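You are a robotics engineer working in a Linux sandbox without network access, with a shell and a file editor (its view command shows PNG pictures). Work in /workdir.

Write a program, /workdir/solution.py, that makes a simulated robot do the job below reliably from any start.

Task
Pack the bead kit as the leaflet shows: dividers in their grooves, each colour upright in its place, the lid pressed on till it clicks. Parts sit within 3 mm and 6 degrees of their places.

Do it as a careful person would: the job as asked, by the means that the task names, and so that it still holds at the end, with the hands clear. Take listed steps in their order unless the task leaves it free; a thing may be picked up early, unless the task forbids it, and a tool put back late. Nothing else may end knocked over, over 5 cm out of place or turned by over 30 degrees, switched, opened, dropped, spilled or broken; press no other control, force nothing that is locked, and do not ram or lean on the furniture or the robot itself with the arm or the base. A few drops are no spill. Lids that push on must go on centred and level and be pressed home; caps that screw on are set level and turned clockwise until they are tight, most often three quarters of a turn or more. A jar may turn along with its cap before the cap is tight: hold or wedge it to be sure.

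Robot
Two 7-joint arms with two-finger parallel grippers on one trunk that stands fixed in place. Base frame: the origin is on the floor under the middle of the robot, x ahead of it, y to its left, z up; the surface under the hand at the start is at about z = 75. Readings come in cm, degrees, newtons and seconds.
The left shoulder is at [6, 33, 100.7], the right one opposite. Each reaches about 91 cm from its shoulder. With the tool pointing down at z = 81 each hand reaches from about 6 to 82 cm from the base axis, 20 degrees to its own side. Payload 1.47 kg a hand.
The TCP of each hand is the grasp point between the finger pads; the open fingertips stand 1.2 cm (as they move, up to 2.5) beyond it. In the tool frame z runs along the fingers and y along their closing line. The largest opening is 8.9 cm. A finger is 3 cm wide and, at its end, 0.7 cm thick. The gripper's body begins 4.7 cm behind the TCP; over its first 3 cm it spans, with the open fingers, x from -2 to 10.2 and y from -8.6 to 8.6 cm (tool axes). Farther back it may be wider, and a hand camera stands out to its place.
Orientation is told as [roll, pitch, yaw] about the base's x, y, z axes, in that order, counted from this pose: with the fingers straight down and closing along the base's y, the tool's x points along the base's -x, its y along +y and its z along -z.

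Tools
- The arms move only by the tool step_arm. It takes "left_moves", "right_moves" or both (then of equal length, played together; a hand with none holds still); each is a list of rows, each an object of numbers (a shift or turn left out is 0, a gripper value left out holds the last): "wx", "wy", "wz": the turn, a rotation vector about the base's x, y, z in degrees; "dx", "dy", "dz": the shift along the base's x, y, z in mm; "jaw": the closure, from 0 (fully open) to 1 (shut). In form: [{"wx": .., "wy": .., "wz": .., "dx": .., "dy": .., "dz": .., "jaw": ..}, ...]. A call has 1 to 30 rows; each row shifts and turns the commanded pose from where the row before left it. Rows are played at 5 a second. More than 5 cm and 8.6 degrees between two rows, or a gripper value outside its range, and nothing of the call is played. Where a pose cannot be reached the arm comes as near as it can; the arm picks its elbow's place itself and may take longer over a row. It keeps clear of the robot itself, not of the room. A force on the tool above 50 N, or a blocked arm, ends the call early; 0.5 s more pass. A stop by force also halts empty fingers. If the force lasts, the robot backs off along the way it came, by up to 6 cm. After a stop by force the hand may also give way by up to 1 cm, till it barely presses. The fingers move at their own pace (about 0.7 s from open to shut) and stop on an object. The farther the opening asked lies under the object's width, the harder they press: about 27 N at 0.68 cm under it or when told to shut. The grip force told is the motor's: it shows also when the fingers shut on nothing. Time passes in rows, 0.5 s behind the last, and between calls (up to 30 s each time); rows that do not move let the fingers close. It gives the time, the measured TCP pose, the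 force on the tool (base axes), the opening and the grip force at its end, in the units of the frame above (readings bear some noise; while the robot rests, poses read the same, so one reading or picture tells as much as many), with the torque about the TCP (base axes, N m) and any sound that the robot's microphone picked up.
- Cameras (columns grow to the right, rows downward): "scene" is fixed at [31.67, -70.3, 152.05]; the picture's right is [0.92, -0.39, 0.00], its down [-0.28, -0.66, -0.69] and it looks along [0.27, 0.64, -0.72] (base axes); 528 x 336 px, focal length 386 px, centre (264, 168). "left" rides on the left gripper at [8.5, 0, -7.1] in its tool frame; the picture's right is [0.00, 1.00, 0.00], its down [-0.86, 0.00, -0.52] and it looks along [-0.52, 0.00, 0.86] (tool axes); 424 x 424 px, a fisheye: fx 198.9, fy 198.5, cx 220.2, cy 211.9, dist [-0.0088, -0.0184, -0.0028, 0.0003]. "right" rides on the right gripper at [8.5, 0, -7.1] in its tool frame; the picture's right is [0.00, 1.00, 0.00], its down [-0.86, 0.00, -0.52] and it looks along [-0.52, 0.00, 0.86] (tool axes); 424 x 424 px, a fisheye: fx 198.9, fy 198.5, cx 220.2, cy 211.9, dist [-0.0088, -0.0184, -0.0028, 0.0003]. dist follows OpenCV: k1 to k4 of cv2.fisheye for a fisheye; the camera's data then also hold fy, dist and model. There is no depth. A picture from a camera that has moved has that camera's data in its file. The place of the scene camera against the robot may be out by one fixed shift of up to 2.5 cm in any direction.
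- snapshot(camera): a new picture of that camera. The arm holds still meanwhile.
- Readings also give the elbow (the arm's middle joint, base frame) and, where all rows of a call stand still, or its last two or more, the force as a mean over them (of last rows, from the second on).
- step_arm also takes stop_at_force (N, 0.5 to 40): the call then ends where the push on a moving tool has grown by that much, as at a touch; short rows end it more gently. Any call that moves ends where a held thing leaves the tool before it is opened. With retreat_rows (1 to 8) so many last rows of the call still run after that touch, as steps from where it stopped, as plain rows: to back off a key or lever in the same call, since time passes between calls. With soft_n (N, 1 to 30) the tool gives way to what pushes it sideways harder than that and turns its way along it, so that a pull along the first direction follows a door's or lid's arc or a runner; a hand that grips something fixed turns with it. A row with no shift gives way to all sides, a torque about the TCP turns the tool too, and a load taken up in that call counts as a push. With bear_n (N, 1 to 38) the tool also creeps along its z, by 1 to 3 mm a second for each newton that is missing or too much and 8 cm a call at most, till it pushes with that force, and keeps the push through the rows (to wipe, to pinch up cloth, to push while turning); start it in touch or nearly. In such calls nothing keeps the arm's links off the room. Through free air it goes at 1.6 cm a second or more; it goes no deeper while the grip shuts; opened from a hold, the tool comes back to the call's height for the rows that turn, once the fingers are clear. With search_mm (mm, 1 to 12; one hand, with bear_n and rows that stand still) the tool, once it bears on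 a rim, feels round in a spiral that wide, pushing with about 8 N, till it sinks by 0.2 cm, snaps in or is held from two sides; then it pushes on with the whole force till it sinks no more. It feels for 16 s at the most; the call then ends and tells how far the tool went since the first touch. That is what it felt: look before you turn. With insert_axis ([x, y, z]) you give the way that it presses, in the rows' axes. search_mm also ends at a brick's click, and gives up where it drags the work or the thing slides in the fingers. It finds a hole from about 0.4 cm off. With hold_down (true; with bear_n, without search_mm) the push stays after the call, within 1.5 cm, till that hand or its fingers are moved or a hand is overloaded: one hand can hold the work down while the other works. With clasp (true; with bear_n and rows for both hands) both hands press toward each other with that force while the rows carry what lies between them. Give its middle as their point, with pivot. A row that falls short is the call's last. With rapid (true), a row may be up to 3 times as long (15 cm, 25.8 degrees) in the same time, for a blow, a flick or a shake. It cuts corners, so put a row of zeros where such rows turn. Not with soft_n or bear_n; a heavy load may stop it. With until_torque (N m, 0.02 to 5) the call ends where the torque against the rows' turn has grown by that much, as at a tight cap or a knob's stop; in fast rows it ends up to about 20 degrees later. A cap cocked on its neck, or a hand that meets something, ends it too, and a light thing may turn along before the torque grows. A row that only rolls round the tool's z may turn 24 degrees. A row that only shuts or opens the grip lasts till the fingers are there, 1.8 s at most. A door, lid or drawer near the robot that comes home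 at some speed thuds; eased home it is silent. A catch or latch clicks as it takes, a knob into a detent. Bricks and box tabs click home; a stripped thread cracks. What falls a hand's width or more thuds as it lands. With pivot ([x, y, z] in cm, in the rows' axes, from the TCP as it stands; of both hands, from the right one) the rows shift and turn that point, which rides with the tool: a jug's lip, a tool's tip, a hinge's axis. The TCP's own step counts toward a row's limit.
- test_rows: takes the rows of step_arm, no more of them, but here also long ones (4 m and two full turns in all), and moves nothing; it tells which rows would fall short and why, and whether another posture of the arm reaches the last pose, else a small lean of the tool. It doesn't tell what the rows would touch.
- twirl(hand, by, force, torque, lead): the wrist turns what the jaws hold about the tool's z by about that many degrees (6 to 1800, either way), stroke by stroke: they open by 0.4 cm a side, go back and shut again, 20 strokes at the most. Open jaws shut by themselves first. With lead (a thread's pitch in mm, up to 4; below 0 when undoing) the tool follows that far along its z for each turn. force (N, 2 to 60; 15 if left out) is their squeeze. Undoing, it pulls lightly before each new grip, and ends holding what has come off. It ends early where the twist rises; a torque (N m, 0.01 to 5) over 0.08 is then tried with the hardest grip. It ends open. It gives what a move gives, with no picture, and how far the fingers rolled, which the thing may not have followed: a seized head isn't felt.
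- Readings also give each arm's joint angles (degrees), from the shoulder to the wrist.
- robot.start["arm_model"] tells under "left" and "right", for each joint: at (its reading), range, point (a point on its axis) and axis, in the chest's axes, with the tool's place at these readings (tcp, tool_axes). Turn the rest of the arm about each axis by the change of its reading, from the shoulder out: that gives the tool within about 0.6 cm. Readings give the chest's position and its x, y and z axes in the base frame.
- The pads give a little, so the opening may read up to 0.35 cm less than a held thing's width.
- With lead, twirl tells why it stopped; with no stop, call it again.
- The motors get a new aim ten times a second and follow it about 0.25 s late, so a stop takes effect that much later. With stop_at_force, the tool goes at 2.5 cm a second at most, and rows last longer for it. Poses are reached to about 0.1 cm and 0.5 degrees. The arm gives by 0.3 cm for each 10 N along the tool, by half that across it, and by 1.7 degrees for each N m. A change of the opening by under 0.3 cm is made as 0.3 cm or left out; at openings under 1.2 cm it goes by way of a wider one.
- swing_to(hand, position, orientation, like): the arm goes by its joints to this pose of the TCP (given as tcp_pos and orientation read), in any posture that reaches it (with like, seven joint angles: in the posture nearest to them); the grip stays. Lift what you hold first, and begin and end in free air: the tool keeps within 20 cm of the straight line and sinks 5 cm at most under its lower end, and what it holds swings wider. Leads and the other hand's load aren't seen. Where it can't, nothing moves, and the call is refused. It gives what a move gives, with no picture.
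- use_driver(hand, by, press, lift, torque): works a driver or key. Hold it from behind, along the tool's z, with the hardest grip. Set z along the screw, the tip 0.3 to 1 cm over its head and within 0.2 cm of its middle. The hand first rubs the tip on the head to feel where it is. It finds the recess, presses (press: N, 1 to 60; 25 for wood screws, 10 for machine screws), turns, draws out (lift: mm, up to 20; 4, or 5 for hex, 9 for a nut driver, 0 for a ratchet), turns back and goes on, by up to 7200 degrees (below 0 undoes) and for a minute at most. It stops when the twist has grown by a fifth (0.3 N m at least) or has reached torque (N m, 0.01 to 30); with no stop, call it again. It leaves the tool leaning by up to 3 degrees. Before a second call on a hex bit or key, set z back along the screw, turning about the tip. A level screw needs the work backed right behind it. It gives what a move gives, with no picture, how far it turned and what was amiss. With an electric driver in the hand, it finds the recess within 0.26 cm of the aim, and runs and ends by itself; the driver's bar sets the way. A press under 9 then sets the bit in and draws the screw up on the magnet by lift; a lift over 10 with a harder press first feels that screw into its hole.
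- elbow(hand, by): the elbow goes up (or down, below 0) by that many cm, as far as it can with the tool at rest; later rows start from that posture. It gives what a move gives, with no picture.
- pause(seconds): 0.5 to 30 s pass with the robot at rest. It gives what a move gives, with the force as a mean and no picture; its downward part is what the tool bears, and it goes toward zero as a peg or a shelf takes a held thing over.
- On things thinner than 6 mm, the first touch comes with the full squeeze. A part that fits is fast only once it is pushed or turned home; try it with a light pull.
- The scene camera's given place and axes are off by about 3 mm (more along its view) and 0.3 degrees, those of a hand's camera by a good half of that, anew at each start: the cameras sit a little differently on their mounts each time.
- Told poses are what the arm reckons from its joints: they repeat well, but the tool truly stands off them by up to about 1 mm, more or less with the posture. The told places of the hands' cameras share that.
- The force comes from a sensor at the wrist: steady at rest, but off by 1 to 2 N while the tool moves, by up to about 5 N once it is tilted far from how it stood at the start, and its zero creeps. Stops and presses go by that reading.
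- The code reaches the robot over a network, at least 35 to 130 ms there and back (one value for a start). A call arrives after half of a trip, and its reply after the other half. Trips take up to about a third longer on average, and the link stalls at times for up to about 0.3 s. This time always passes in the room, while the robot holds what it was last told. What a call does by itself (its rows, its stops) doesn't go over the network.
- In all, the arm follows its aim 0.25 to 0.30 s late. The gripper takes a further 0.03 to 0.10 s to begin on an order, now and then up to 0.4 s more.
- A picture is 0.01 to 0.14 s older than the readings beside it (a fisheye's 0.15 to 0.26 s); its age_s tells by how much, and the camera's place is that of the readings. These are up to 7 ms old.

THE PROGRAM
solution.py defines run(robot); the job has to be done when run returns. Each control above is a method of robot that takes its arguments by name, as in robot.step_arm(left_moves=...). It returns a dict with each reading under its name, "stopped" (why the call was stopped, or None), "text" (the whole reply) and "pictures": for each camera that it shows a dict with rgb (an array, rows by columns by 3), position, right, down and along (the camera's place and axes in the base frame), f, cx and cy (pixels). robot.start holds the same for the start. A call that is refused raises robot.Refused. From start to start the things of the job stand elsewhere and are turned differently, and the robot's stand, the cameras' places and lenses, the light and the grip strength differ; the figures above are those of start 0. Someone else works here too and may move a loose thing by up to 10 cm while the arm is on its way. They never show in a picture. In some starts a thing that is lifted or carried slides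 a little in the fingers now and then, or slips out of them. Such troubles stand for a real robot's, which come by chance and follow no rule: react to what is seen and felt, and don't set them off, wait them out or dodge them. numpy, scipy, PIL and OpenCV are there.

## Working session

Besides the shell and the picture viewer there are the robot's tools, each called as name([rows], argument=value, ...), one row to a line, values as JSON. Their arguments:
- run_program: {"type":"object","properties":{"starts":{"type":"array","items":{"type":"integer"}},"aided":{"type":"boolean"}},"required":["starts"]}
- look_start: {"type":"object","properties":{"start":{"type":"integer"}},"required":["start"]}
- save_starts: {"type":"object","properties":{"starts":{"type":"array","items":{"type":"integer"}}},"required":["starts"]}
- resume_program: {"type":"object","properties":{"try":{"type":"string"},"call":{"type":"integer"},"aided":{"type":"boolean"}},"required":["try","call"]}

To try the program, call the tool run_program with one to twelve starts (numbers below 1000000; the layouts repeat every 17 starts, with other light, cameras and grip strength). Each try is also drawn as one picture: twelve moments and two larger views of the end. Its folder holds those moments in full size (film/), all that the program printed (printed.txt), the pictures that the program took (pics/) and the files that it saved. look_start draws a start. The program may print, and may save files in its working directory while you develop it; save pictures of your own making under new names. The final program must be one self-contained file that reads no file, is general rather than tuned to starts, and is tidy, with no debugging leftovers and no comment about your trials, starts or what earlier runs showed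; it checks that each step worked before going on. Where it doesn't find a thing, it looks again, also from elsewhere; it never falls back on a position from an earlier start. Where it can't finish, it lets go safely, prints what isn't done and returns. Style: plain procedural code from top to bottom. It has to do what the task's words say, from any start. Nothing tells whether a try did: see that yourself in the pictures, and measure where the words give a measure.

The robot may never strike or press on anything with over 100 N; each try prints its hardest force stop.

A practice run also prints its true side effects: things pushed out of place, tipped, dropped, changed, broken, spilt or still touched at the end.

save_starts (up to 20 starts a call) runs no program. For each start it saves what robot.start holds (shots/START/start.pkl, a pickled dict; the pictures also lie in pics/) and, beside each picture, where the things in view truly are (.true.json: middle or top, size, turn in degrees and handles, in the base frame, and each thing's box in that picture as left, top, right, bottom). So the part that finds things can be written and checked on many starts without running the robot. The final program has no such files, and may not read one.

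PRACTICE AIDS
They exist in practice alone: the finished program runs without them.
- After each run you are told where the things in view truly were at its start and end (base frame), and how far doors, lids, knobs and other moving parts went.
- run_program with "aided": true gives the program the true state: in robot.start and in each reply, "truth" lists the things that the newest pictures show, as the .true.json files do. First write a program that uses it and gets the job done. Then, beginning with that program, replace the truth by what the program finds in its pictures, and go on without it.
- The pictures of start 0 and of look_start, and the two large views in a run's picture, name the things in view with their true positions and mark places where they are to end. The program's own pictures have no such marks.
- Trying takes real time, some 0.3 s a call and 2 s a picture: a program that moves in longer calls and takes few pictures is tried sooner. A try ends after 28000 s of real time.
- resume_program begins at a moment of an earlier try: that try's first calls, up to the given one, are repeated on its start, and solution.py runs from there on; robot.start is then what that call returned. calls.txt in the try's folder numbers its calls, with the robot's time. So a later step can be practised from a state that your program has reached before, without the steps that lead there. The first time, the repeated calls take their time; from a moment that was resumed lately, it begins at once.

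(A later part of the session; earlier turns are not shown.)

```bash
cd /workdir && cat src/2_vision.py
```

```text
# ---------------------------------------------------------------- geometry

def heading(yaw):
    return np.array([np.cos(np.radians(yaw)), np.sin(np.radians(yaw)), 0.0])


def bearing(vector):
    return np.degrees(np.arctan2(vector[1], vector[0]))


def wrap(angle, period=360):
    return (angle + period / 2) % period - period / 2


def turned(vectors, yaw):
    return np.asarray(vectors, float) @ np.array([heading(yaw), heading(yaw + 90), UP])


def frame(angles):
    """The axes of a frame that is turned by [roll, pitch, yaw], as rows."""
    return Rotation.from_euler('xyz', angles, degrees=True).as_matrix().T


def tool_axes(angles):
    return frame(angles) * [[-1], [1], [-1]]


def grid(xs, ys, z):
    return np.stack(np.broadcast_arrays(xs[:, None], ys[None, :], z), -1)


def from_kit(points):
    return turned(points, state['box'][3]) + [*state['box'][:2], 0]


def to_kit(points):
    return turned(np.subtract(points, [*state['box'][:2], 0]), -state['box'][3])


def outside(places, pose, half):
    """How far places lie outside a rectangle at a flat pose; below zero within it."""
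    beyond = abs(turned(places - pose[:3], -pose[3])[..., :2]) - half
    return np.linalg.norm(np.maximum(beyond, 0), axis=-1) + np.minimum(beyond.max(-1), 0)


def in_box(place, margin=0):
    return outside(place, state['box'], BOX_HALF) < margin


def off_mat(place):
    return outside(to_kit(place), np.array([MAT_MIDDLE, 0, MAT, 0]), MAT_HALF)


def kit_area(margin, step, z):
    """An even grid of places over the mat and a margin round it."""
    xs, ys = [np.arange(-half - margin, half + margin, step) for half in MAT_HALF]
    return from_kit(grid(xs + MAT_MIDDLE, ys, z))


def descend(misfit, start, steps, limit):
    simplex = np.vstack([start, start + np.diag(steps)])
    options = {'initial_simplex': simplex, 'xatol': 0.01, 'fatol': 1e-3, 'maxfev': limit}
    return minimize(misfit, start, method='Nelder-Mead', options=options)


# ---------------------------------------------------------------- pictures

def project(pic, points):
    """The pixels of base-frame points in a hand camera's picture."""
    x, y, z = np.moveaxis((points - pic['position']) @ pic['axes'].T, -1, 0)
    radius = np.hypot(x, y) + 1e-9
    angle = np.minimum(np.arctan2(radius, z), 1.3)
    scale = angle * np.polyval([*pic['dist'][::-1], 1], angle ** 2) / radius
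    return np.stack([pic['cx'] + pic['f'] * scale * x, pic['cy'] + pic['fy'] * scale * y], -1)


def sample(pic, image, points):
    """The image's values at a two-dimensional array of points; NaN where they aren't seen."""
    pixels = project(pic, points).astype(np.float32)
    return cv2.remap(image, pixels, None, cv2.INTER_LINEAR, borderValue=(np.nan,) * 4)


def gripper_mask(pic, opening):
    """True where the picture shows the gripper or lies outside the lens's circle."""
    rows, columns = np.indices(pic['rgb'].shape[:2])
    mask = np.hypot(columns - pic['cx'], rows - pic['cy']) > 205
    mask = (mask | (rows > pic['cy'] + 96)).astype(np.uint8)
    tip = TIP - 1.26 * (opening / FULL_OPENING) ** 3.2
    finger = [(-0.1, 0.25), (0.9, 0.25), (1.5, -1.3), (-0.1, -4.2), (2.0, -4.2)]
    for side in (1, -1):
        corners = [(x, side * (opening / 2 + y), tip + z) for x in (-1.7, 1.7) for y, z in finger]
        pixels = project(pic, pic['tool'][:3] + np.array(corners) @ tool_axes(pic['tool'][3:]))
        cv2.fillConvexPoly(mask, cv2.convexHull(np.int32(np.round(pixels))), 1)
    return mask > 0


def covered(pic, middle, half, heights):
    """1 where the picture shows a rectangle of the kit frame at one of these heights, else 0."""
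    mask = np.zeros(pic['value'].shape, np.float32)
    corners = np.array([(1, 1), (1, -1), (-1, -1), (-1, 1)]) * half + [middle, 0]
    border = np.linspace(corners, np.roll(corners, -1, 0), 40, axis=1).reshape(-1, 2)
    for z in heights:
        pixels = project(pic, from_kit(np.c_[border, np.full(len(border), z)]))
        cv2.fillPoly(mask, [np.int32(np.round(pixels))], 1)
    return mask


def colour_cast(raw):
    """The colour that the mat's grey has in this camera, judged by the gripper's housing."""
    row, column = int(raw['cy']) + 150, int(raw['cx'])
    cast = raw['rgb'][row - 20:row + 20, column - 50:column + 50].mean((0, 1)) * [1.02, 1, 1.047]
    return np.float32(cast / cast.mean())


def prepare(raw, tool, opening, offset, cast):
    """Adds a picture's hue, saturation and brightness, all relative to the mat's dark grey."""
    pic = dict(raw, tool=tool, axes=np.array([raw['right'], raw['down'], raw['along']]))
    pic['position'] = np.array(raw['position']) + offset @ pic['axes']
    rgb = raw['rgb'] / cast
    hidden = gripper_mask(pic, opening)
    greys = np.where(hidden, np.float32(np.nan), rgb.mean(2))
    if 'box' in state:
        on_mat = sample(pic, greys, kit_area(0, 0.5, MAT))
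        greys = on_mat if np.isfinite(on_mat).sum() > 200 else greys
    rgb /= np.nanpercentile(greys, 27) + 1
    hsv = cv2.cvtColor(rgb, cv2.COLOR_RGB2HSV)
    hsv[hidden] = np.nan
    pic['hue'], pic['saturation'], pic['value'] = cv2.split(hsv)
    pic['white'] = pic['value'] * (1 - pic['saturation'])
    pic['dark'] = -rgb.mean(2)
    pic['rosy'] = pic['white'] + rgb @ np.float32([2, -4, 2])
    return pic


def ramp(values, low, high):
    return np.clip((values - low) / (high - low), 0, 1)


def hue_match(pic, hue, spread):
    return ramp(abs(wrap(pic['hue'] - hue)), spread + 3, spread - 3)


def box_pink(pic):
    return (ramp(abs(wrap(pic['hue'] + 15)), 50, 35) * ramp(pic['saturation'], 0.08, 0.14)
            * ramp(pic['value'], 1.2, 1.6))


# ---------------------------------------------------------------- box, lid and dividers

def find_rectangles(pics, maps, area, half, margin, yaws, count=1):
    """Where rectangles stand out most in maps of the pictures: a list of (contrast, flat pose).

    The area is an even grid of places; each place takes the mean of the maps that show it.
    """
    views = np.array([sample(pic, image, area) for pic, image in zip(pics, maps)])
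    mean = np.float32(np.nansum(views, 0) / np.maximum(np.isfinite(views).sum(0), 1))
    step = area[1, 0] - area[0, 0]
    size = int((max(half) + margin) / np.linalg.norm(step)) + 1
    offsets = grid(*[np.arange(-size, size + 1) * np.linalg.norm(step)] * 2, 0)
    scores = []
    for yaw in yaws:
        beyond = (abs(turned(offsets, bearing(step) - yaw)[..., :2]) - half).max(-1)
        inner, ring = beyond <= 0, (beyond > margin / 3) & (beyond <= margin)
        kernel = np.float32(inner / inner.sum() - ring / ring.sum())
        scores.append(cv2.filter2D(mean, -1, kernel, borderType=cv2.BORDER_CONSTANT))
    score, choice = np.max(scores, 0), np.argmax(scores, 0)
    found = []
    for _ in range(count):
        peak = np.unravel_index(score.argmax(), score.shape)
        yaw = yaws[choice[peak]]
        found.append((float(score[peak]), np.array([*area[peak], yaw])))
        beyond = abs(turned(area - area[peak], -yaw)[..., :2]) - half
        score[(beyond < np.maximum(half, margin)).all(-1)] = -1
    return found


def rectangle(half, spacing=0.4):
    """Points on a rectangle's outline and their outward normals."""
    points, normals = [], []
    for axis in (0, 1):
        span = max(half[1 - axis] - 0.6, 0.03)
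        for along in np.linspace(-span, span, max(int(2 * span / spacing), 6)):
            for sign in (1, -1):
                normals.append(sign * np.eye(3)[axis])
                points.append(half[axis] * normals[-1] + along * np.eye(3)[1 - axis])
    return np.array(points), np.array(normals)


def fit_outline(pic, image, outline, pose, reach, free=(0, 1, 3), overhang=0.3):
    """Refines a flat pose from the edges of a bright thing on a darker ground.

    Edges are sought within reach pixels; sides that face the camera by more than the overhang
    aren't used. Returns the pose and the share of the seen edge points that agree with it, for
    the worse of the two directions.
    """
    pose, free = np.array(pose, float), list(free)
    for width in (reach, reach, 4, 3):
        arms, normals = turned(outline[0], pose[3]), turned(outline[1], pose[3])
        points = pose[:3] + arms
        view = points - pic['position']
        pixels = project(pic, points + 0.1 * normals) - project(pic, points)
        density = np.maximum(10 * np.linalg.norm(pixels, axis=1), 1)
        steps = np.arange(-width - 2, width + 2.1, 0.125)
        across = steps[:, None] * (normals / density[:, None])[:, None]
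        profile = sample(pic, image, points[:, None] + across)
        seen = np.isfinite(profile).all(1) & ((view * normals).sum(1) > -overhang)
        fall = -gaussian_filter1d(np.nan_to_num(profile), 6, order=1)[:, 16:-16]
        found = seen & (fall.max(1) > 0.01)
        shift = steps[16:-16][fall.argmax(1)]
        rise = -(view * normals).sum(1) / view[:, 2]
        swing = np.radians((np.cross(UP, arms) * normals).sum(1))
        effect = np.c_[normals[:, :2], rise, swing][:, free] * density[:, None]
        weight = found * 1.0
        for scale in (6, 4, 2, 1, 0.7, 0.7, 0.7):
            matrix = (effect.T * weight) @ effect + 0.01 * np.eye(len(free))
            change = np.linalg.solve(matrix, (effect.T * weight) @ shift)
            miss = shift - effect @ change
            weight = found / (1 + (miss / scale) ** 2)
        pose[free] += change
    agree = found & (abs(miss) < 1.5)
    sides = [side for side in abs(outline[1][:, :2].T) > 0.5 if side.any()]
    return pose, min((agree & side).sum() / max((seen & side).sum(), 5) for side in sides)


def fit_box(pic, reach, free=(0, 1, 3)):
    return fit_outline(pic, pic['rosy'], rectangle(BOX_HALF), state['box'], reach, free)


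def camera_offset(pic):
    """How far the camera truly is from its told place, along its own axes, or None.

    The picture shows the shut fingers over the box: the box's apparent size gives the height,
    and the fingertips give the rest.
    """
    box, quality = fit_box(pic, 14, free=(0, 1, 2, 3))
    pic = dict(pic, position=pic['position'] + (RIM - box[2]) * UP)
    points, normals = [], []
    for side in (1, -1):
        for t in np.linspace(0, 1, 6):
            points += [(-1.37, side * (0.22 + 0.25 * t), 0), (-1.5, side * 0.62, 0.15 + 0.6 * t)]
            normals += [(-1, 0, 0), (0, side, 0)]
    told = np.r_[pic['tool'][:3] + TIP * tool_axes(pic['tool'][3:])[2], pic['tool'][5]]
    tips, match = fit_outline(pic, pic['dark'], np.array([points, normals]), told, 8, (0, 1), 99)
    offset = told[:3] - tips[:3] + (RIM - box[2]) * UP
    good = min(quality, match) > 0.6 and np.linalg.norm(offset) < 1.2
    return pic['axes'] @ offset if good else None


def thin_lines(pic):
    """Thin bright colourless lines, such as a divider's top edge."""
    white = np.nan_to_num(pic['white'])
    thin = white - cv2.morphologyEx(white, cv2.MORPH_OPEN, np.ones((6, 6), np.uint8))
    return ramp(thin, 0.1, 1.0) * ramp(pic['saturation'], 0.2, 0.12)


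def find_dividers(pics, length):
    """The dividers of this length that stand outside the box, the nearest to the box first."""
    yaws = state['box'][3] + (0 if length == LONG else 90) + np.arange(-4, 5, 2)
    found = find_rectangles(pics, [thin_lines(pic) for pic in pics],
                            kit_area(1.5, 0.15, MAT + DIVIDER_HEIGHT), (0.16, length / 2), 0.8, yaws, 8)
    state['contrasts'] = found
    poses = [pose for contrast, pose in found if contrast > 0.33 and not in_box(pose[:3], 1.5)]
    return sorted(poses, key=lambda pose: np.linalg.norm(to_kit(pose[:3])[:2]))


def fit_divider_sides(pic, pose, length, free=(0, 1, 3)):
    """Refines a divider's pose from the two long sides of its top edge."""
    points, normals = rectangle((0.1, length / 2), 0.2)
    sides = normals[:, 1] == 0
    return fit_outline(pic, pic['white'], (points[sides], normals[sides]), pose, 4, free, 99)


def find_lid(pics):
    """The lid's pose, found by the pink handle on its grey plate, or None."""
    area = kit_area(6, 0.25, MAT + LID_HANDLE)
    handles = find_rectangles(pics, [box_pink(pic) for pic in pics], area, (0.6, 3.3), 1.6,
                              np.arange(-90, 90, 5), 10)
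    plate = grid(*[np.linspace(1 - half, half - 1, 15) for half in LID_HALF], 0)
    state['contrasts'] = []
    for contrast, pose in handles:
        pose[2] = MAT + LID_PLATE
        points = pose[:3] + turned(plate, pose[3])
        shades = np.array([sample(pic, pic['white'], points) for pic in pics])
        grey = ((shades > 1.15) & (shades < 2.1)).sum() / (np.isfinite(shades).sum() + 1)
        state['contrasts'].append((contrast, np.r_[pose[:3], 100*grey]))
        on_mat = abs(to_kit(pose[:3])[1]) < MAT_HALF[1] - LID_HALF[0]
        if contrast > 0.35 and grey > 0.7 and on_mat and not in_box(pose[:3], 2):
            return pose
    return None


# ---------------------------------------------------------------- stray dividers

def divider_white(pic):
    return cv2.GaussianBlur(ramp(pic['white'], 1.1, 3.0) * (1 - box_pink(pic)), (3, 3), 0.7)


def strip_contrast(pics, maps, pose, outline, gap):
    """By how much a strip at a pose is brighter than what lies a gap beyond its outline."""
    points, normals = outline
    inner = points - normals * min(gap, points[:, 1].max())
    places = pose[:3] + np.array([inner, points + gap * normals]) @ frame(pose[3:])
    steps = np.array([np.subtract(*sample(pic, image, places)) for pic, image in zip(pics, maps)])
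    steps = np.nansum(steps, 0) / (np.isfinite(steps).sum(0) + 0.5)
    sides = [steps[normals[:, 1] == side].mean() for side in (1, -1, 0)]
    return 0.7 * np.mean(sides) + 0.3 * min(sides[:2])


def fit_stray(pics, pose, length):
    """The divider near a pose: whether it lies, and the pose of its upper face or top edge."""
    maps, fits = [divider_white(pic) for pic in pics], []
    for lying, slope in product((False, True), (0, 175 / length, -175 / length)):
        outline = rectangle((length / 2, DIVIDER_HEIGHT / 2 + 0.05 if lying else 0.1), length / 16)
        scale = np.array([1, 1, 1, 30 if lying else 0.001, 100 / length, 100 / length])
        guess = np.r_[pose[:3], 0, slope, pose[-1]] / scale
        for gap in (0.7, 0.4, 0.2):
            fit = descend(lambda x: -strip_contrast(pics, maps, x * scale, outline, gap),
                          guess, [gap] * 6, 150)
            guess = fit.x
        fits.append({'contrast': -fit.fun, 'lying': lying, 'pose': guess * scale, 'length': length})
    return max(fits, key=lambda fit: fit['contrast'])


def among(pose, length, dividers):
    """Tells whether a top edge at this pose belongs to one of these standing dividers."""
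    return any(outside(pose[:3], top, (0.7, size / 2)) < 0 and abs(wrap(pose[-1] - top[3] - 90, 180)) < 15
               and -1.5 < pose[2] - top[2] < (0.4 if size == length else 3) for top, size in dividers)


def is_stray(fit, dividers, least):
    return fit['contrast'] > least and (fit['lying'] or not among(fit['pose'], fit['length'], dividers))


def find_strays(pics, length, dividers):
    """What may be a divider of this length on the mat, lid or box, other than these; best first."""
    maps = [divider_white(pic) * covered(pic, MAT_MIDDLE, np.subtract(MAT_HALF, 1), [MAT])
            for pic in pics]
    peaks = [peak for z in (MAT + 0.4, MAT + 2.2, RIM - 0.4, RIM + 0.8) for peak in find_rectangles(
        pics, maps, kit_area(0, 0.25, z), (length / 2, 0.3), 1.4, np.arange(-90, 90, 7.5), 8)]
    fits = [fit_stray(pics, pose, length) for contrast, pose in peaks
            if contrast > 0.12 and not among(pose, length, dividers)]
    state['fits'] = fits
    return sorted((fit for fit in fits if is_stray(fit, dividers, 0.2)), key=lambda fit: -fit['contrast'])


def top_side(pics, stray):
    """1 if a lying divider's top edge is on the side of its pose's y, else -1, by its notches."""
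    pose, short = stray['pose'], stray['length'] == SHORT
    along = np.arange(-0.8, 0.81, 0.05) + (0 if short else CELL / 2)
    dips = []
    for side in (1, -1):
        places = pose[:3] + grid(along, side * np.array([0.35, 0.55, 0.75]), 0) @ frame(pose[3:])
        lines = [sample(pic, divider_white(pic), places).mean(1) for pic in pics]
        dips.append(np.nansum([np.median(line) - line.min() for line in lines]))
    return 1 if (dips[0] < dips[1]) == short else -1


# ---------------------------------------------------------------- packs and reels

def round_model(kind, spacing, grow=0.0):
    """Surface points of a pack or reel about its middle: places, normals times area, levels."""
    radius, top = RADIUS + grow, HEIGHT / 2 + grow
    taper = 0.0 if kind == 'reel' or grow else 0.14
    rings = []
    rows = round(2 * top / spacing)
    for z in (np.arange(rows) + 0.5) * 2 * top / rows - top:
        level = float(abs(z) < 1.25) if kind == 'reel' else 1.0 if z > 0.8 else 0.5
        slope = taper if z < 0.8 else 0.0
        rings.append((radius + slope * (z - 0.8), z, 1, -slope, 2 * top / rows, level))
    for end, size in ((1, radius), (-1, radius - 2.3 * taper)):
        rows = round(size / spacing)
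        for r in (np.arange(rows) + 0.5) * size / rows:
            level = float(r < HUB and end > 0) if kind == 'reel' else 1.0 if end > 0 else 0.5
            rings.append((r, end * top, 0, end, size / rows, level))
    points, patches, levels = [], [], []
    for r, z, outward, upward, width, level in rings:
        count = max(round(2 * np.pi * r / spacing / 1.5), 6)
        for angle in (np.arange(count) + len(points) * 0.618) * 360 / count:
            points.append(r * heading(angle) + z * UP)
            patches.append((outward * heading(angle) + upward * UP) * width * 2 * np.pi * r / count)
            levels.append(level)
    return np.array(points), np.array(patches), np.array(levels)


def hub_dots(pic):
    """Small bright spots with dark grey all round them, such as a reel's hub."""
    value = cv2.GaussianBlur(np.nan_to_num(pic['value'], nan=3), (3, 3), 0.6)
    grey = ramp(cv2.blur(np.nan_to_num(pic['saturation']), (7, 7)), 0.25, 0.15)
    dots = []
    for radius in (3, 4, 6, 9):
        ring = cv2.circle(np.zeros((2 * radius + 1,) * 2, np.uint8), (radius, radius), radius, 1)
        around = cv2.dilate(value, ring)
        dots.append(ramp(value - around, 0.1, 0.35) * ramp(around, 1.9, 1.6))
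    return np.max(dots, 0) * grey


def round_evidence(pic, kind, place):
    """Four maps: the level that the model predicts, its background, foreign colour, and hubs."""
    saturation = pic['saturation']
    if kind == 'reel':
        level, hubs = ramp(pic['value'] + 2 * np.minimum(saturation, 0.15), 1.2, 1.65), hub_dots(pic)
        table = [1 - covered(pic, MAT_MIDDLE, np.add(MAT_HALF, doubt), [MAT]) for doubt in (0.8, -0.5)]
        ground = np.clip(np.nan_to_num(level), *table)
        window = int(4.2 * pic['f'] / np.linalg.norm(place - pic['position']))
        wide = cv2.morphologyEx(np.nan_to_num(abs(level - ground), nan=1), cv2.MORPH_OPEN,
                                np.ones((window, window), np.uint8))
        ground += wide * (1 - 2 * ground)
        foreign = ramp(saturation * pic['value'], 0.3, 0.5)
        box, grey = covered(pic, 0, BOX_HALF, [RIM]) > 0, ramp(saturation, 0.17, 0.11)
        ground[box], foreign[box] = (level + grey)[box], 0.5 * (1 - grey[box])
    else:
        cap_hue, cap_spread, cap_saturation, hue, spread, low = COLOURS[kind]
        if kind == 'pink':
            low += 0.1 * covered(pic, 0, np.add(BOX_HALF, 0.2), np.linspace(MAT, RIM, 4))
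        body = ramp(saturation, low, low + 0.12) * hue_match(pic, hue, spread)
        cap = ramp(saturation / cap_saturation, 0.68, 0.9) * hue_match(pic, cap_hue, cap_spread)
        level = np.maximum(cap, (body + cap) / 2) * ramp(pic['value'], 0.3, 0.5)
        foreign = ramp(saturation, 0.45, 0.6) * (1 - hue_match(pic, cap_hue, cap_spread + 4))
        ground = hubs = np.zeros_like(level)
    return cv2.GaussianBlur(np.float32(np.dstack([level, ground, foreign, hubs])), (3, 3), 0.7)


def in_sight(points, views):
    """False for points behind the box's walls or in the gloom between its dividers."""
    height = points[..., 2]
    at_rim = points + views * (np.maximum(RIM - height, 0) / views[..., 2])[..., None]
    return np.where(in_box(points), in_box(at_rim) & (height > FLOOR + 1.7), ~in_box(at_rim))


def round_scores(pics, maps, model, centres, axes):
    """For each pose: the evidence that the model explains, and all evidence within its outline."""
    first = np.cross(axes, [0.31, 0.17, 0.93])
    first /= np.linalg.norm(first, axis=1, keepdims=True)
    frames = np.stack([first, np.cross(axes, first), axes], 1)
    points, patches = centres[:, None] + model[0] @ frames, model[1] @ frames
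    explained = present = 0
    for pic, image in zip(pics, maps):
        view = pic['position'] - points
        weight = 400 * np.maximum((patches * view).sum(-1), 0) / (view ** 2).sum(-1) ** 1.5
        if in_box(centres[0], 6):
            weight *= in_sight(points, view)
        level, ground, foreign, hubs = np.moveaxis(sample(pic, image, points), -1, 0)
        signal = (level - ground) ** 2
        bonus = 10 * hubs * model[2] * (model[1][:, 2] > 0)
        explained += np.nansum(weight * (signal - (level - model[2]) ** 2 - foreign + bonus), 1)
        present += np.nansum(weight * signal, 1)
    return explained, present


def axis_of(tilt, yaw):
    return np.sin(np.radians(tilt)) * heading(yaw) + np.cos(np.radians(tilt)) * UP


def fit_round(pics, kind, place, spacing=0.2):
    """The pose of the pack or reel near a place, with its quality: the share that it explains."""
    maps = [round_evidence(pic, kind, place) for pic in pics]
    coarse, model = round_model(kind, 0.4), round_model(kind, spacing)
    shifts = np.arange(-1.2, 1.3, 0.6)
    centres = place + np.concatenate([grid(shifts, shifts, z) for z in (-0.7, 0.5)]).reshape(-1, 3)

    def gain(centre, tilt, yaw):
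        sunk = max((MAT if off_mat(centre) < -0.5 else TABLE) + HEIGHT / 2 - 0.2 - centre[2], 0)
        astray = max(np.linalg.norm(centre - place) - 3, 0) + sunk
        explained = round_scores(pics, maps, model, centre[None], axis_of(tilt, yaw)[None])[0][0]
        return explained - 10 * astray

    fits = []
    for tilt, step, trust in TILTS:
        yaws = np.arange(0, 360, step)
        table = np.array([round_scores(pics, maps, coarse, centres,
                                       np.tile(axis_of(tilt, yaw), (len(centres), 1)))[0]
                          for yaw in yaws])
        turn, shift = np.unravel_index(table.argmax(), table.shape)
        fit = descend(lambda x: -gain(x[:3], tilt, 30 * x[3]), [*centres[shift], yaws[turn] / 30],
                      [0.4, 0.4, 0.6, 0.5], 30 / spacing)
        if tilt % 90 and abs(off_mat(fit.x[:3])) > 2.5:
            trust *= 0.85
        fits.append((-fit.fun * trust, tilt, fit.x[:3], 30 * fit.x[3]))
    state['fits'] = fits
    _, tilt, centre, yaw = max(fits, key=lambda fit: fit[0])
    levels = np.array([FLOOR] if in_box(centre) else [TABLE, MAT, MAT + LID_PLATE])
    levels += RADIUS if tilt == 90 else HEIGHT / 2
    z = levels[abs(levels - centre[2]).argmin()]
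    if tilt % 90 == 0 and abs(z - centre[2]) < 0.9:
        fit = descend(lambda x: -gain(np.r_[x, z], tilt, yaw), centre[:2], [0.2, 0.2], 60)
        centre = np.r_[fit.x, z]
    halo = round_model(kind, 0.4, 1.0)
    around = round_scores(pics, maps, halo, centre[None], axis_of(tilt, yaw)[None])[1][0]
    explained = gain(centre, tilt, yaw)
    return {'kind': kind, 'centre': centre, 'tilt': tilt, 'yaw': yaw, 'gain': explained,
            'quality': explained / (around + 0.3) * (1.4 if in_box(centre) else 1)}


def fit_top(pic, kind, centre):
    """The centre of an upright pack or reel from its cap's or hub's edge, and the fit's quality."""
    if kind == 'reel':
        radius, image, marks = HUB, pic['value'], hub_dots(pic)
    else:
        radius, image = RADIUS - 0.05, pic['value'] * pic['saturation']
        marks = ramp(round_evidence(pic, kind, centre)[..., 0], 0.6, 1) * image
    area = centre + grid(*[np.arange(-3.5, 3.55, 0.1)] * 2, HEIGHT / 2)
    [(contrast, top)] = find_rectangles([pic], [marks], area, (0.8 * radius,) * 2, radius / 2, [0])
    normals = np.array([heading(angle) for angle in range(0, 360, 10)])
    top, quality = fit_outline(pic, image, (radius * normals, normals), top, 6, (0, 1),
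                               99 if kind == 'reel' else 1)
    return top[:3] - HEIGHT / 2 * UP, quality * (contrast > 0.1)


def find_rounds(pics, kind):
    """The likely packs or reels of a kind in the pictures, on the table or on top of the box."""
    maps = [round_evidence(pic, kind, pic['position'] - 25 * UP) for pic in pics]
    blobs = [abs(image[..., 0] - image[..., 1]) - image[..., 2] for image in maps]
    over_box = from_kit(grid(np.arange(-9, 9, 0.4), np.arange(-16, 16, 0.4), RIM + 1.3))
    peaks = find_rectangles(pics, blobs, kit_area(13, 0.4, MAT + 1.5), (1.5, 1.5), 2.0, [0],
                            16 if kind == 'reel' else 4)
    peaks += find_rectangles(pics, blobs, over_box, (1.5, 1.5), 2.0, [0], 2)
    places = [pose[:3] for contrast, pose in peaks if contrast > 0.06]
    if kind == 'reel':
        peaks = find_rectangles(pics, [image[..., 3] for image in maps], kit_area(13, 0.25, MAT + 2.5),
                                (0.9, 0.9), 2.0, [0], 6)
        places += [pose[:3] - UP for contrast, pose in peaks if contrast > 0.01]
    return [fit_round(pics, kind, place, 0.4) for place in places]
```

```bash
cd /workdir && sed -n 1,330p src/4_job.py
```

```text
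# ---------------------------------------------------------------- getting to know the scene

def locate_box(pics):
    """Takes the box's rough pose from where pink lies on dark. Tells whether it was found."""
    area = grid(np.arange(25, 95, 0.5), np.arange(-50, 50, 0.5), RIM - 1)
    maps = [np.maximum(box_pink(pic), 0.6 * ramp(pic['value'], 1.5, 1.9)) for pic in pics]
    [(contrast, pose)] = find_rectangles(pics, maps, area, BOX_HALF, 3, np.arange(-90, 90, 2.5))
    if contrast > 0.65:
        state['box'] = pose + [0, 0, 1, 0]
    return contrast > 0.65


def measure_box(pic, reach=8):
    """Updates the box's pose, which has some play in its holder."""
    pose, quality = fit_box(pic, reach)
    if quality < 0.6:
        raise Setback('the box is not where it was')
    state['box'] = pose


def calibrate(hand):
    for attempt in range(4):
        tips = from_kit([-3, 1.5 * attempt * SIDE[hand], RIM + 4])
        travel(hand, tool_pose(tips, state['box'][3]), opening=0)
        call('pause', seconds=0.5)
        pic = look(hand)
        state['box'] = fit_box(pic, 16)[0]
        offset = camera_offset(pic)
        if offset is not None:
            state['offset'][hand] = offset
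            return measure_box(look(hand), 16)
        locate_box([pic])
    raise Setback('the %s camera has no clear view of the box' % hand)


def survey(hand, shift=0):
    """Pictures of the hand's half of the mat from several places."""
    pics = []
    for x, y, turn in ((-4, 4, 35), (4, 20, 35), (-10, 20, 35), (-5, 35, 35), (6, 28, 170)):
        travel(hand, view_pose(hand, x + shift, SIDE[hand] * (y - abs(shift)), 93, turn), opening=0)
        pics.append(look(hand))
    state['views'][hand], state['taken'] = pics, []


def all_views():
    return [pic for pics in state['views'].values() for pic in pics]


def search(find):
    """What a finder finds in the survey pictures; if nothing, it surveys anew."""
    found = find(all_views()) if state['views'] else None
    for shift in (0, 5, -5):
        if found is not None:
            break
        for hand in sorted(SIDE, key=lambda hand: hand != state['busy']):
            survey(hand, shift)
        found = find(all_views())
    if found is None:
        raise Setback('it is nowhere to be seen')
    return found


def get_ready():
    state['offset'] = {hand: np.zeros(3) for hand in SIDE}
    state.pop('box', None)
    pics = [look(hand) for hand in SIDE]
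    for hand in SIDE:
        park(hand)
    for hand, x, y in (('left', 53, 4), ('right', 58, -12), ('left', 48, 20), ('right', 45, -20)):
        travel(hand, np.array([x, y, 100, 0, 0, 0.0]), opening=0)
        pics.append(look(hand))
        if locate_box(pics):
            break
    else:
        raise Setback('the box is nowhere to be seen')
    for hand in SIDE:
        calibrate(hand)
        survey(hand)
    state['racks'] = [(pose, length) for length in (LONG, SHORT)
                      for pose in find_dividers(all_views(), length)]


# ---------------------------------------------------------------- dividers

def plan_divider(centre, line, groove, groove_line):
    """The hand, yaw, pitch and grip offset with which both rack and groove are in reach."""
    plans = []
    for hand in SIDE:
        yaw = wrist_yaw(hand, centre, line, 180)
        final = yaw + wrap(groove_line - yaw, 180)
        for pitch in (0, 10, -10, 15, -15, 20, -20, 25, -25):
            shift = 2.3 * np.sign(pitch)
            far = max(strain(hand, place + shift * heading(way), way, pitch, 0.5)
                      for place, way in ((centre, yaw), (groove, final)))
            plans.append((20 * far + abs(pitch) + stretch(hand, centre) / 100, hand, yaw, pitch, shift))
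    return min(plans)[1:]


def pick_divider(pose, length, groove):
    """Looks at a standing divider from just above and grips it. Returns the hand."""
    hand, yaw, pitch, shift = plan_divider(pose[:3], pose[3] + 90, groove[:3], groove[3] + 90)
    for _ in range(3):
        travel(hand, tool_pose(pose[:3] + shift * heading(yaw) + 2.5 * UP, yaw, pitch), opening=1.8)
        pic, rough = look(hand), pose
        pose, quality = fit_outline(pic, pic['white'], rectangle((0.1, length / 2)), pose, 10)
        if quality < 0.6:
            raise Setback('the divider is not where it was')
        yaw += wrap(pose[3] + 90 - yaw, 180)
        if np.linalg.norm(pose[:2] - rough[:2]) < 0.5:
            break
    depth = 0.97 - 1.5 * abs(np.sin(np.radians(pitch)))
    goal = tool_pose(pose[:3] + shift * heading(yaw) - depth * UP, yaw, pitch)
    line_up(hand, raised(goal, 1.5))
    lower(hand, goal[2], 4, 0.6)
    grip(hand, pose[:3], 0.1, 0.5)
    return hand


def groove_of(index):
    """The flat pose of a divider's top edge when it is home; the long divider has index 0."""
    along, turn = (CELL * (2.5 - index), 90) if index else (0, 0)
    return np.r_[from_kit([0, along, FLOOR + DIVIDER_HEIGHT]), state['box'][3] + turn]


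def insert_divider(hand, index):
    _, _, _, _, pitch, yaw = state['aim'][hand]
    yaw += wrap(groove_of(index)[3] + 90 - yaw, 180)
    hover = carrying_pose(hand, groove_of(index)[:3] + (RIM - FLOOR + 1.7) * UP, yaw, pitch)
    rise(hand, hover[2], 1.0)
    move(hand, hover, 2.0, rest=3)
    pic = look(hand)
    measure_box(pic)
    yaw += wrap(groove_of(index)[3] + 90 - yaw, 180)
    home = groove_of(index)[:3]
    if index:
        crossing, quality = fit_divider_sides(pic, np.r_[home, state['box'][3]], 7, (0,))
        home += np.clip(crossing[:3] - home, -0.2, 0.2) * 0.7 * (quality > 0.5)
    else:
        home += 0.05 * heading(yaw)
    allowed = 1.5 if index and abs(pitch) < 5 else 0.9
    if not feel_in(hand, carrying_pose(hand, home, yaw, pitch), RIM - FLOOR + 0.4, allowed):
        raise Setback('the divider does not go into its grooves')
    release(hand, 1.5)


def press_divider(index):
    """Presses lightly on both halves of a divider. Tells whether it is there, and down."""
    groove = groove_of(index)
    span = (SHORT if index else LONG) / 2 - 2.4
    ends = [groove[:3] + along * heading(groove[3] + 90) for along in (span, -span)]
    hand = hand_for(*ends)
    for end in ends:
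        goal = tool_pose(end - 0.3 * UP, wrist_yaw(hand, groove, groove[3], 180))
        travel(hand, raised(goal, 4.3), opening=0)
        if not feel_in(hand, goal, 2.4, 0.55):
            raise Setback('the divider stands too high')
        if pose_of(hand)[2] < goal[2]:
            return False
    return True


def look_at_stray(stray):
    """Fits a stray divider anew from close by. A lying one gets its top edge on its pose's y."""
    place, pics = stray['pose'][:3], []
    hand = nearer_hand(place)
    way = azimuth(hand, place)
    for ahead, aside, turn in ((3, -6, 35), (3, 6, 35), (0, 3, 125)):
        x, y, _ = to_kit(place + turned([ahead, SIDE[hand] * aside, 0], way))
        travel(hand, view_pose(hand, x, y, TRAVEL + 2, turn), opening=4.6)
        pics.append(look(hand))
    stray = fit_stray(pics, stray['pose'], stray['length'])
    pose = stray['pose']
    if stray['lying'] and top_side(pics, stray) < 0:
        pose[3:] = -pose[3], -pose[4], pose[5] + 180
    pose[3:5] *= abs(pose[3:5]) > [12, 5]
    return stray


def plan_stray_grip(stray, opening):
    """The hand and pose for gripping a stray divider, or None where the fingers have no room.

    A standing one is taken by its faces, and a lying one by its edges, leaving enough of it ahead
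    for the other hand.
    """
    pose, lying, end = stray['pose'], stray['lying'], stray['length'] / 2 + 0.4
    if pose[3] and not in_box(pose[:3]):
        return None
    fingers = np.array([(x, side * (opening / 2 + y), z + (0.2 if lying else -0.8)) for x in (-1.5, 0, 1.5)
                        for side in (1, -1) for y, z in ((0, 0), (FINGER, 0), (1.45, 0.9), (1.9, 3))])
    axes, plans = frame(pose[3:]), []
    for along, way, hand in product(np.linspace(-end, end - APART * lying, 25), (1, -1)[:2 - lying], SIDE):
        place = pose[:3] + along * axes[0]
        room = clearance(place + fingers @ axes, pose[:3], in_box(pose[:3])).min()
        yaw, pitch = wrist_yaw(hand, place, pose[5] + 90 - 90 * way), way * pose[4]
        cost = (abs(along + APART / 2 * lying) / 4 - place[2] - 2 * min(room, 0.6) + stretch(hand, place) / 50
                + 3 * strain(hand, place, yaw, pitch) + abs(SIDE[hand] * yaw - 35) / 300)
        if room > 0.1:
            plans.append((cost, hand, np.r_[place + (TIP - 0.97) * axes[2], pose[3], pitch, yaw]))
    return min(plans, key=lambda plan: plan[0])[1:] if plans else None


def drag_stray(stray):
    """Draws a stray divider along its length, to the side where there is more room."""
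    pose = stray['pose']
    line = np.linspace(-1, 1, 15)[:, None] * stray['length'] / 2 * frame(pose[3:])[0]

    def room(way):
        places = pose[:3] + line + way
        return np.minimum(np.minimum(clearance(places - UP, pose[:3], in_box(pose[:3])), -off_mat(places)), 2).sum()

    way = max((6 * heading(pose[5]), -6 * heading(pose[5])), key=room)
    top = pose[:3] + line[11 if way @ line[11] > 0 else 3]
    hand = hand_for(top, top + way)
    nudge(hand, top + 0.3 * UP * bool(pose[3]), way, wrist_yaw(hand, top, pose[5], 180))
    pose[:3] += way


def hand_over(giver):
    """The other hand takes by its faces the divider that this one holds by its edges. Returns it."""
    taker = spare = next(hand for hand in SIDE if hand != giver)
    angles = {hand: [45, 0, 70 + 90 * SIDE[hand]] for hand in SIDE}
    along, across, normal = frame(angles[giver])
    offer = np.r_[MEETING - APART / 2 * along + state['held'][2] * normal, angles[giver]]
    travel(giver, np.r_[offer[:3], 0, 0, state['aim'][giver][5]])
    move(giver, offer, rest=2)
    top = offer[:3] + state['held'] @ tool_axes(angles[giver]) + DIVIDER_HEIGHT / 2 * across
    goal = np.r_[MEETING + APART / 2 * along + TIP * across, angles[taker]]
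    state['busy'] = taker
    try:
        travel(taker, drawn_back(goal, 7), opening=2.6)
        move(taker, goal, 1.0, rest=2)
        grip(taker, top, 0.1, 0.5)
        spare = giver
    finally:
        set_opening(spare, 3)
        move(spare, drawn_back(state['aim'][spare], 8), 1.5, rest=0)
        park(spare)
        state['busy'] = giver if spare == taker else taker
    move(taker, np.r_[goal[:3], 0, 0, goal[5]], rest=0)
    return taker


def stand_on_lid(hand, stray, lid):
    """Stands the held divider on the lid's plate. Returns the flat pose of its top edge."""
    shift, turn = ([3.3, 0, 0], 0) if stray['length'] == LONG else ([0, 7.5, 0], 90)
    places = [lid[:3] + side * turned(shift, lid[3]) + DIVIDER_HEIGHT * UP for side in (1, -1)]
    near, far = sorted(places, key=lambda place: np.linalg.norm(place - stray['pose'][:3]))
    top = near if np.linalg.norm(near - stray['pose'][:3]) > 3 else far
    state['source'] = goal = carrying_pose(hand, top, wrist_yaw(hand, top, lid[3] + turn + 90, 180), 0)
    travel(hand, raised(goal, 4), step=2.0)
    move(hand, raised(goal, 1.2), 1.5, rest=0)
    if not lower(hand, goal[2] - 0.8, 2):
        raise Setback('there is nothing under the divider')
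    release(hand, 1.8)
    rise(hand, TRAVEL)
    return np.r_[top, lid[3] + turn]


def recover_divider(index, length):
    """Stands a divider that has gone astray on the lid. Returns its flat pose; None if none is."""
    lid = search(find_lid)
    known = state['racks'] + [(groove_of(n), SHORT if n else LONG) for n in range(index + 1)]
    looks = map(look_at_stray, find_strays(all_views(), length, known)[:3])
    stray = next((fit for fit in looks if is_stray(fit, known, 0.3)), None)
    if stray is None:
        return None
    note_rounds(all_views())
    state['views'].clear()
    for _ in range(4):
        opening = 3.0 if stray['lying'] else 1.6
        plan = plan_stray_grip(stray, opening)
        if plan:
            break
        drag_stray(stray)
        stray = look_at_stray(stray)
        if not is_stray(stray, known, 0.3):
            raise Setback('the stray divider is not where it was drawn')
    else:
        raise Setback('there is no room to grip the stray divider')
    hand, goal = plan
    travel(hand, raised(goal, 4), opening)
    line_up(hand, raised(goal, 1.8))
    if lower(hand, goal[2], 2) and stray['lying']:
        play(hand, state['aim'][hand], 1, rest=4, bear_n=3)
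        state['aim'][hand][2] = pose_of(hand)[2]
    grip(hand, stray['pose'][:3] - 0.2 * stray['lying'] * UP, *((1.7, 2.3) if stray['lying'] else (0.1, 0.5)))
    rise(hand, TRAVEL + 1, 1.0)
    return stand_on_lid(hand_over(hand) if stray['lying'] else hand, stray, lid)


def put_divider(index):
    length, pose = SHORT if index else LONG, None
    if state['stale']:
        pose = recover_divider(index, length)
        if pose is None and press_divider(index):
            return
    if pose is None:
        pose = search(lambda pics: next((pose for pose in find_dividers(pics, length) if all(
            np.linalg.norm(pose[:2] - taken[:2]) > 1.5 for taken in state['taken'])), None))
    insert_divider(pick_divider(pose, length, groove_of(index)), index)
    state['taken'].append(pose)
    if not press_divider(index):
        raise Setback('the divider is not in its grooves')


# ---------------------------------------------------------------- packs and reels

def cell_of(index):
    return from_kit([CELL * (0.5 - index // 5), CELL * (2 - index % 5), FLOOR + HEIGHT / 2])


def note_rounds(pics):
    """Notes the packs and reels that are still to be packed, leaving out false finds."""
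    wanted = [kind for index, kind in enumerate(LEAFLET) if index not in state['packed']]
    known = [cell_of(index) for index in state['packed']]
    state['lid'], state['loose'] = find_lid(pics), []
    for kind in dict.fromkeys(wanted):
        things = find_rounds(pics, kind)
        for thing in things:
            thing['quality'] -= sum(0.15 for missed in state['missed'] if missed['kind'] == kind
                                    and np.linalg.norm(missed['centre'] - thing['centre']) < 2)
        for thing in sorted(things, key=lambda thing: -thing['quality']):
            if (kind in wanted and thing['quality'] > 0.45
                    and all(np.linalg.norm(thing['centre'] - place) > 2.4 for place in known)):
                state['loose'].append(thing)
                known.append(thing['centre'])
                wanted.remove(kind)
```

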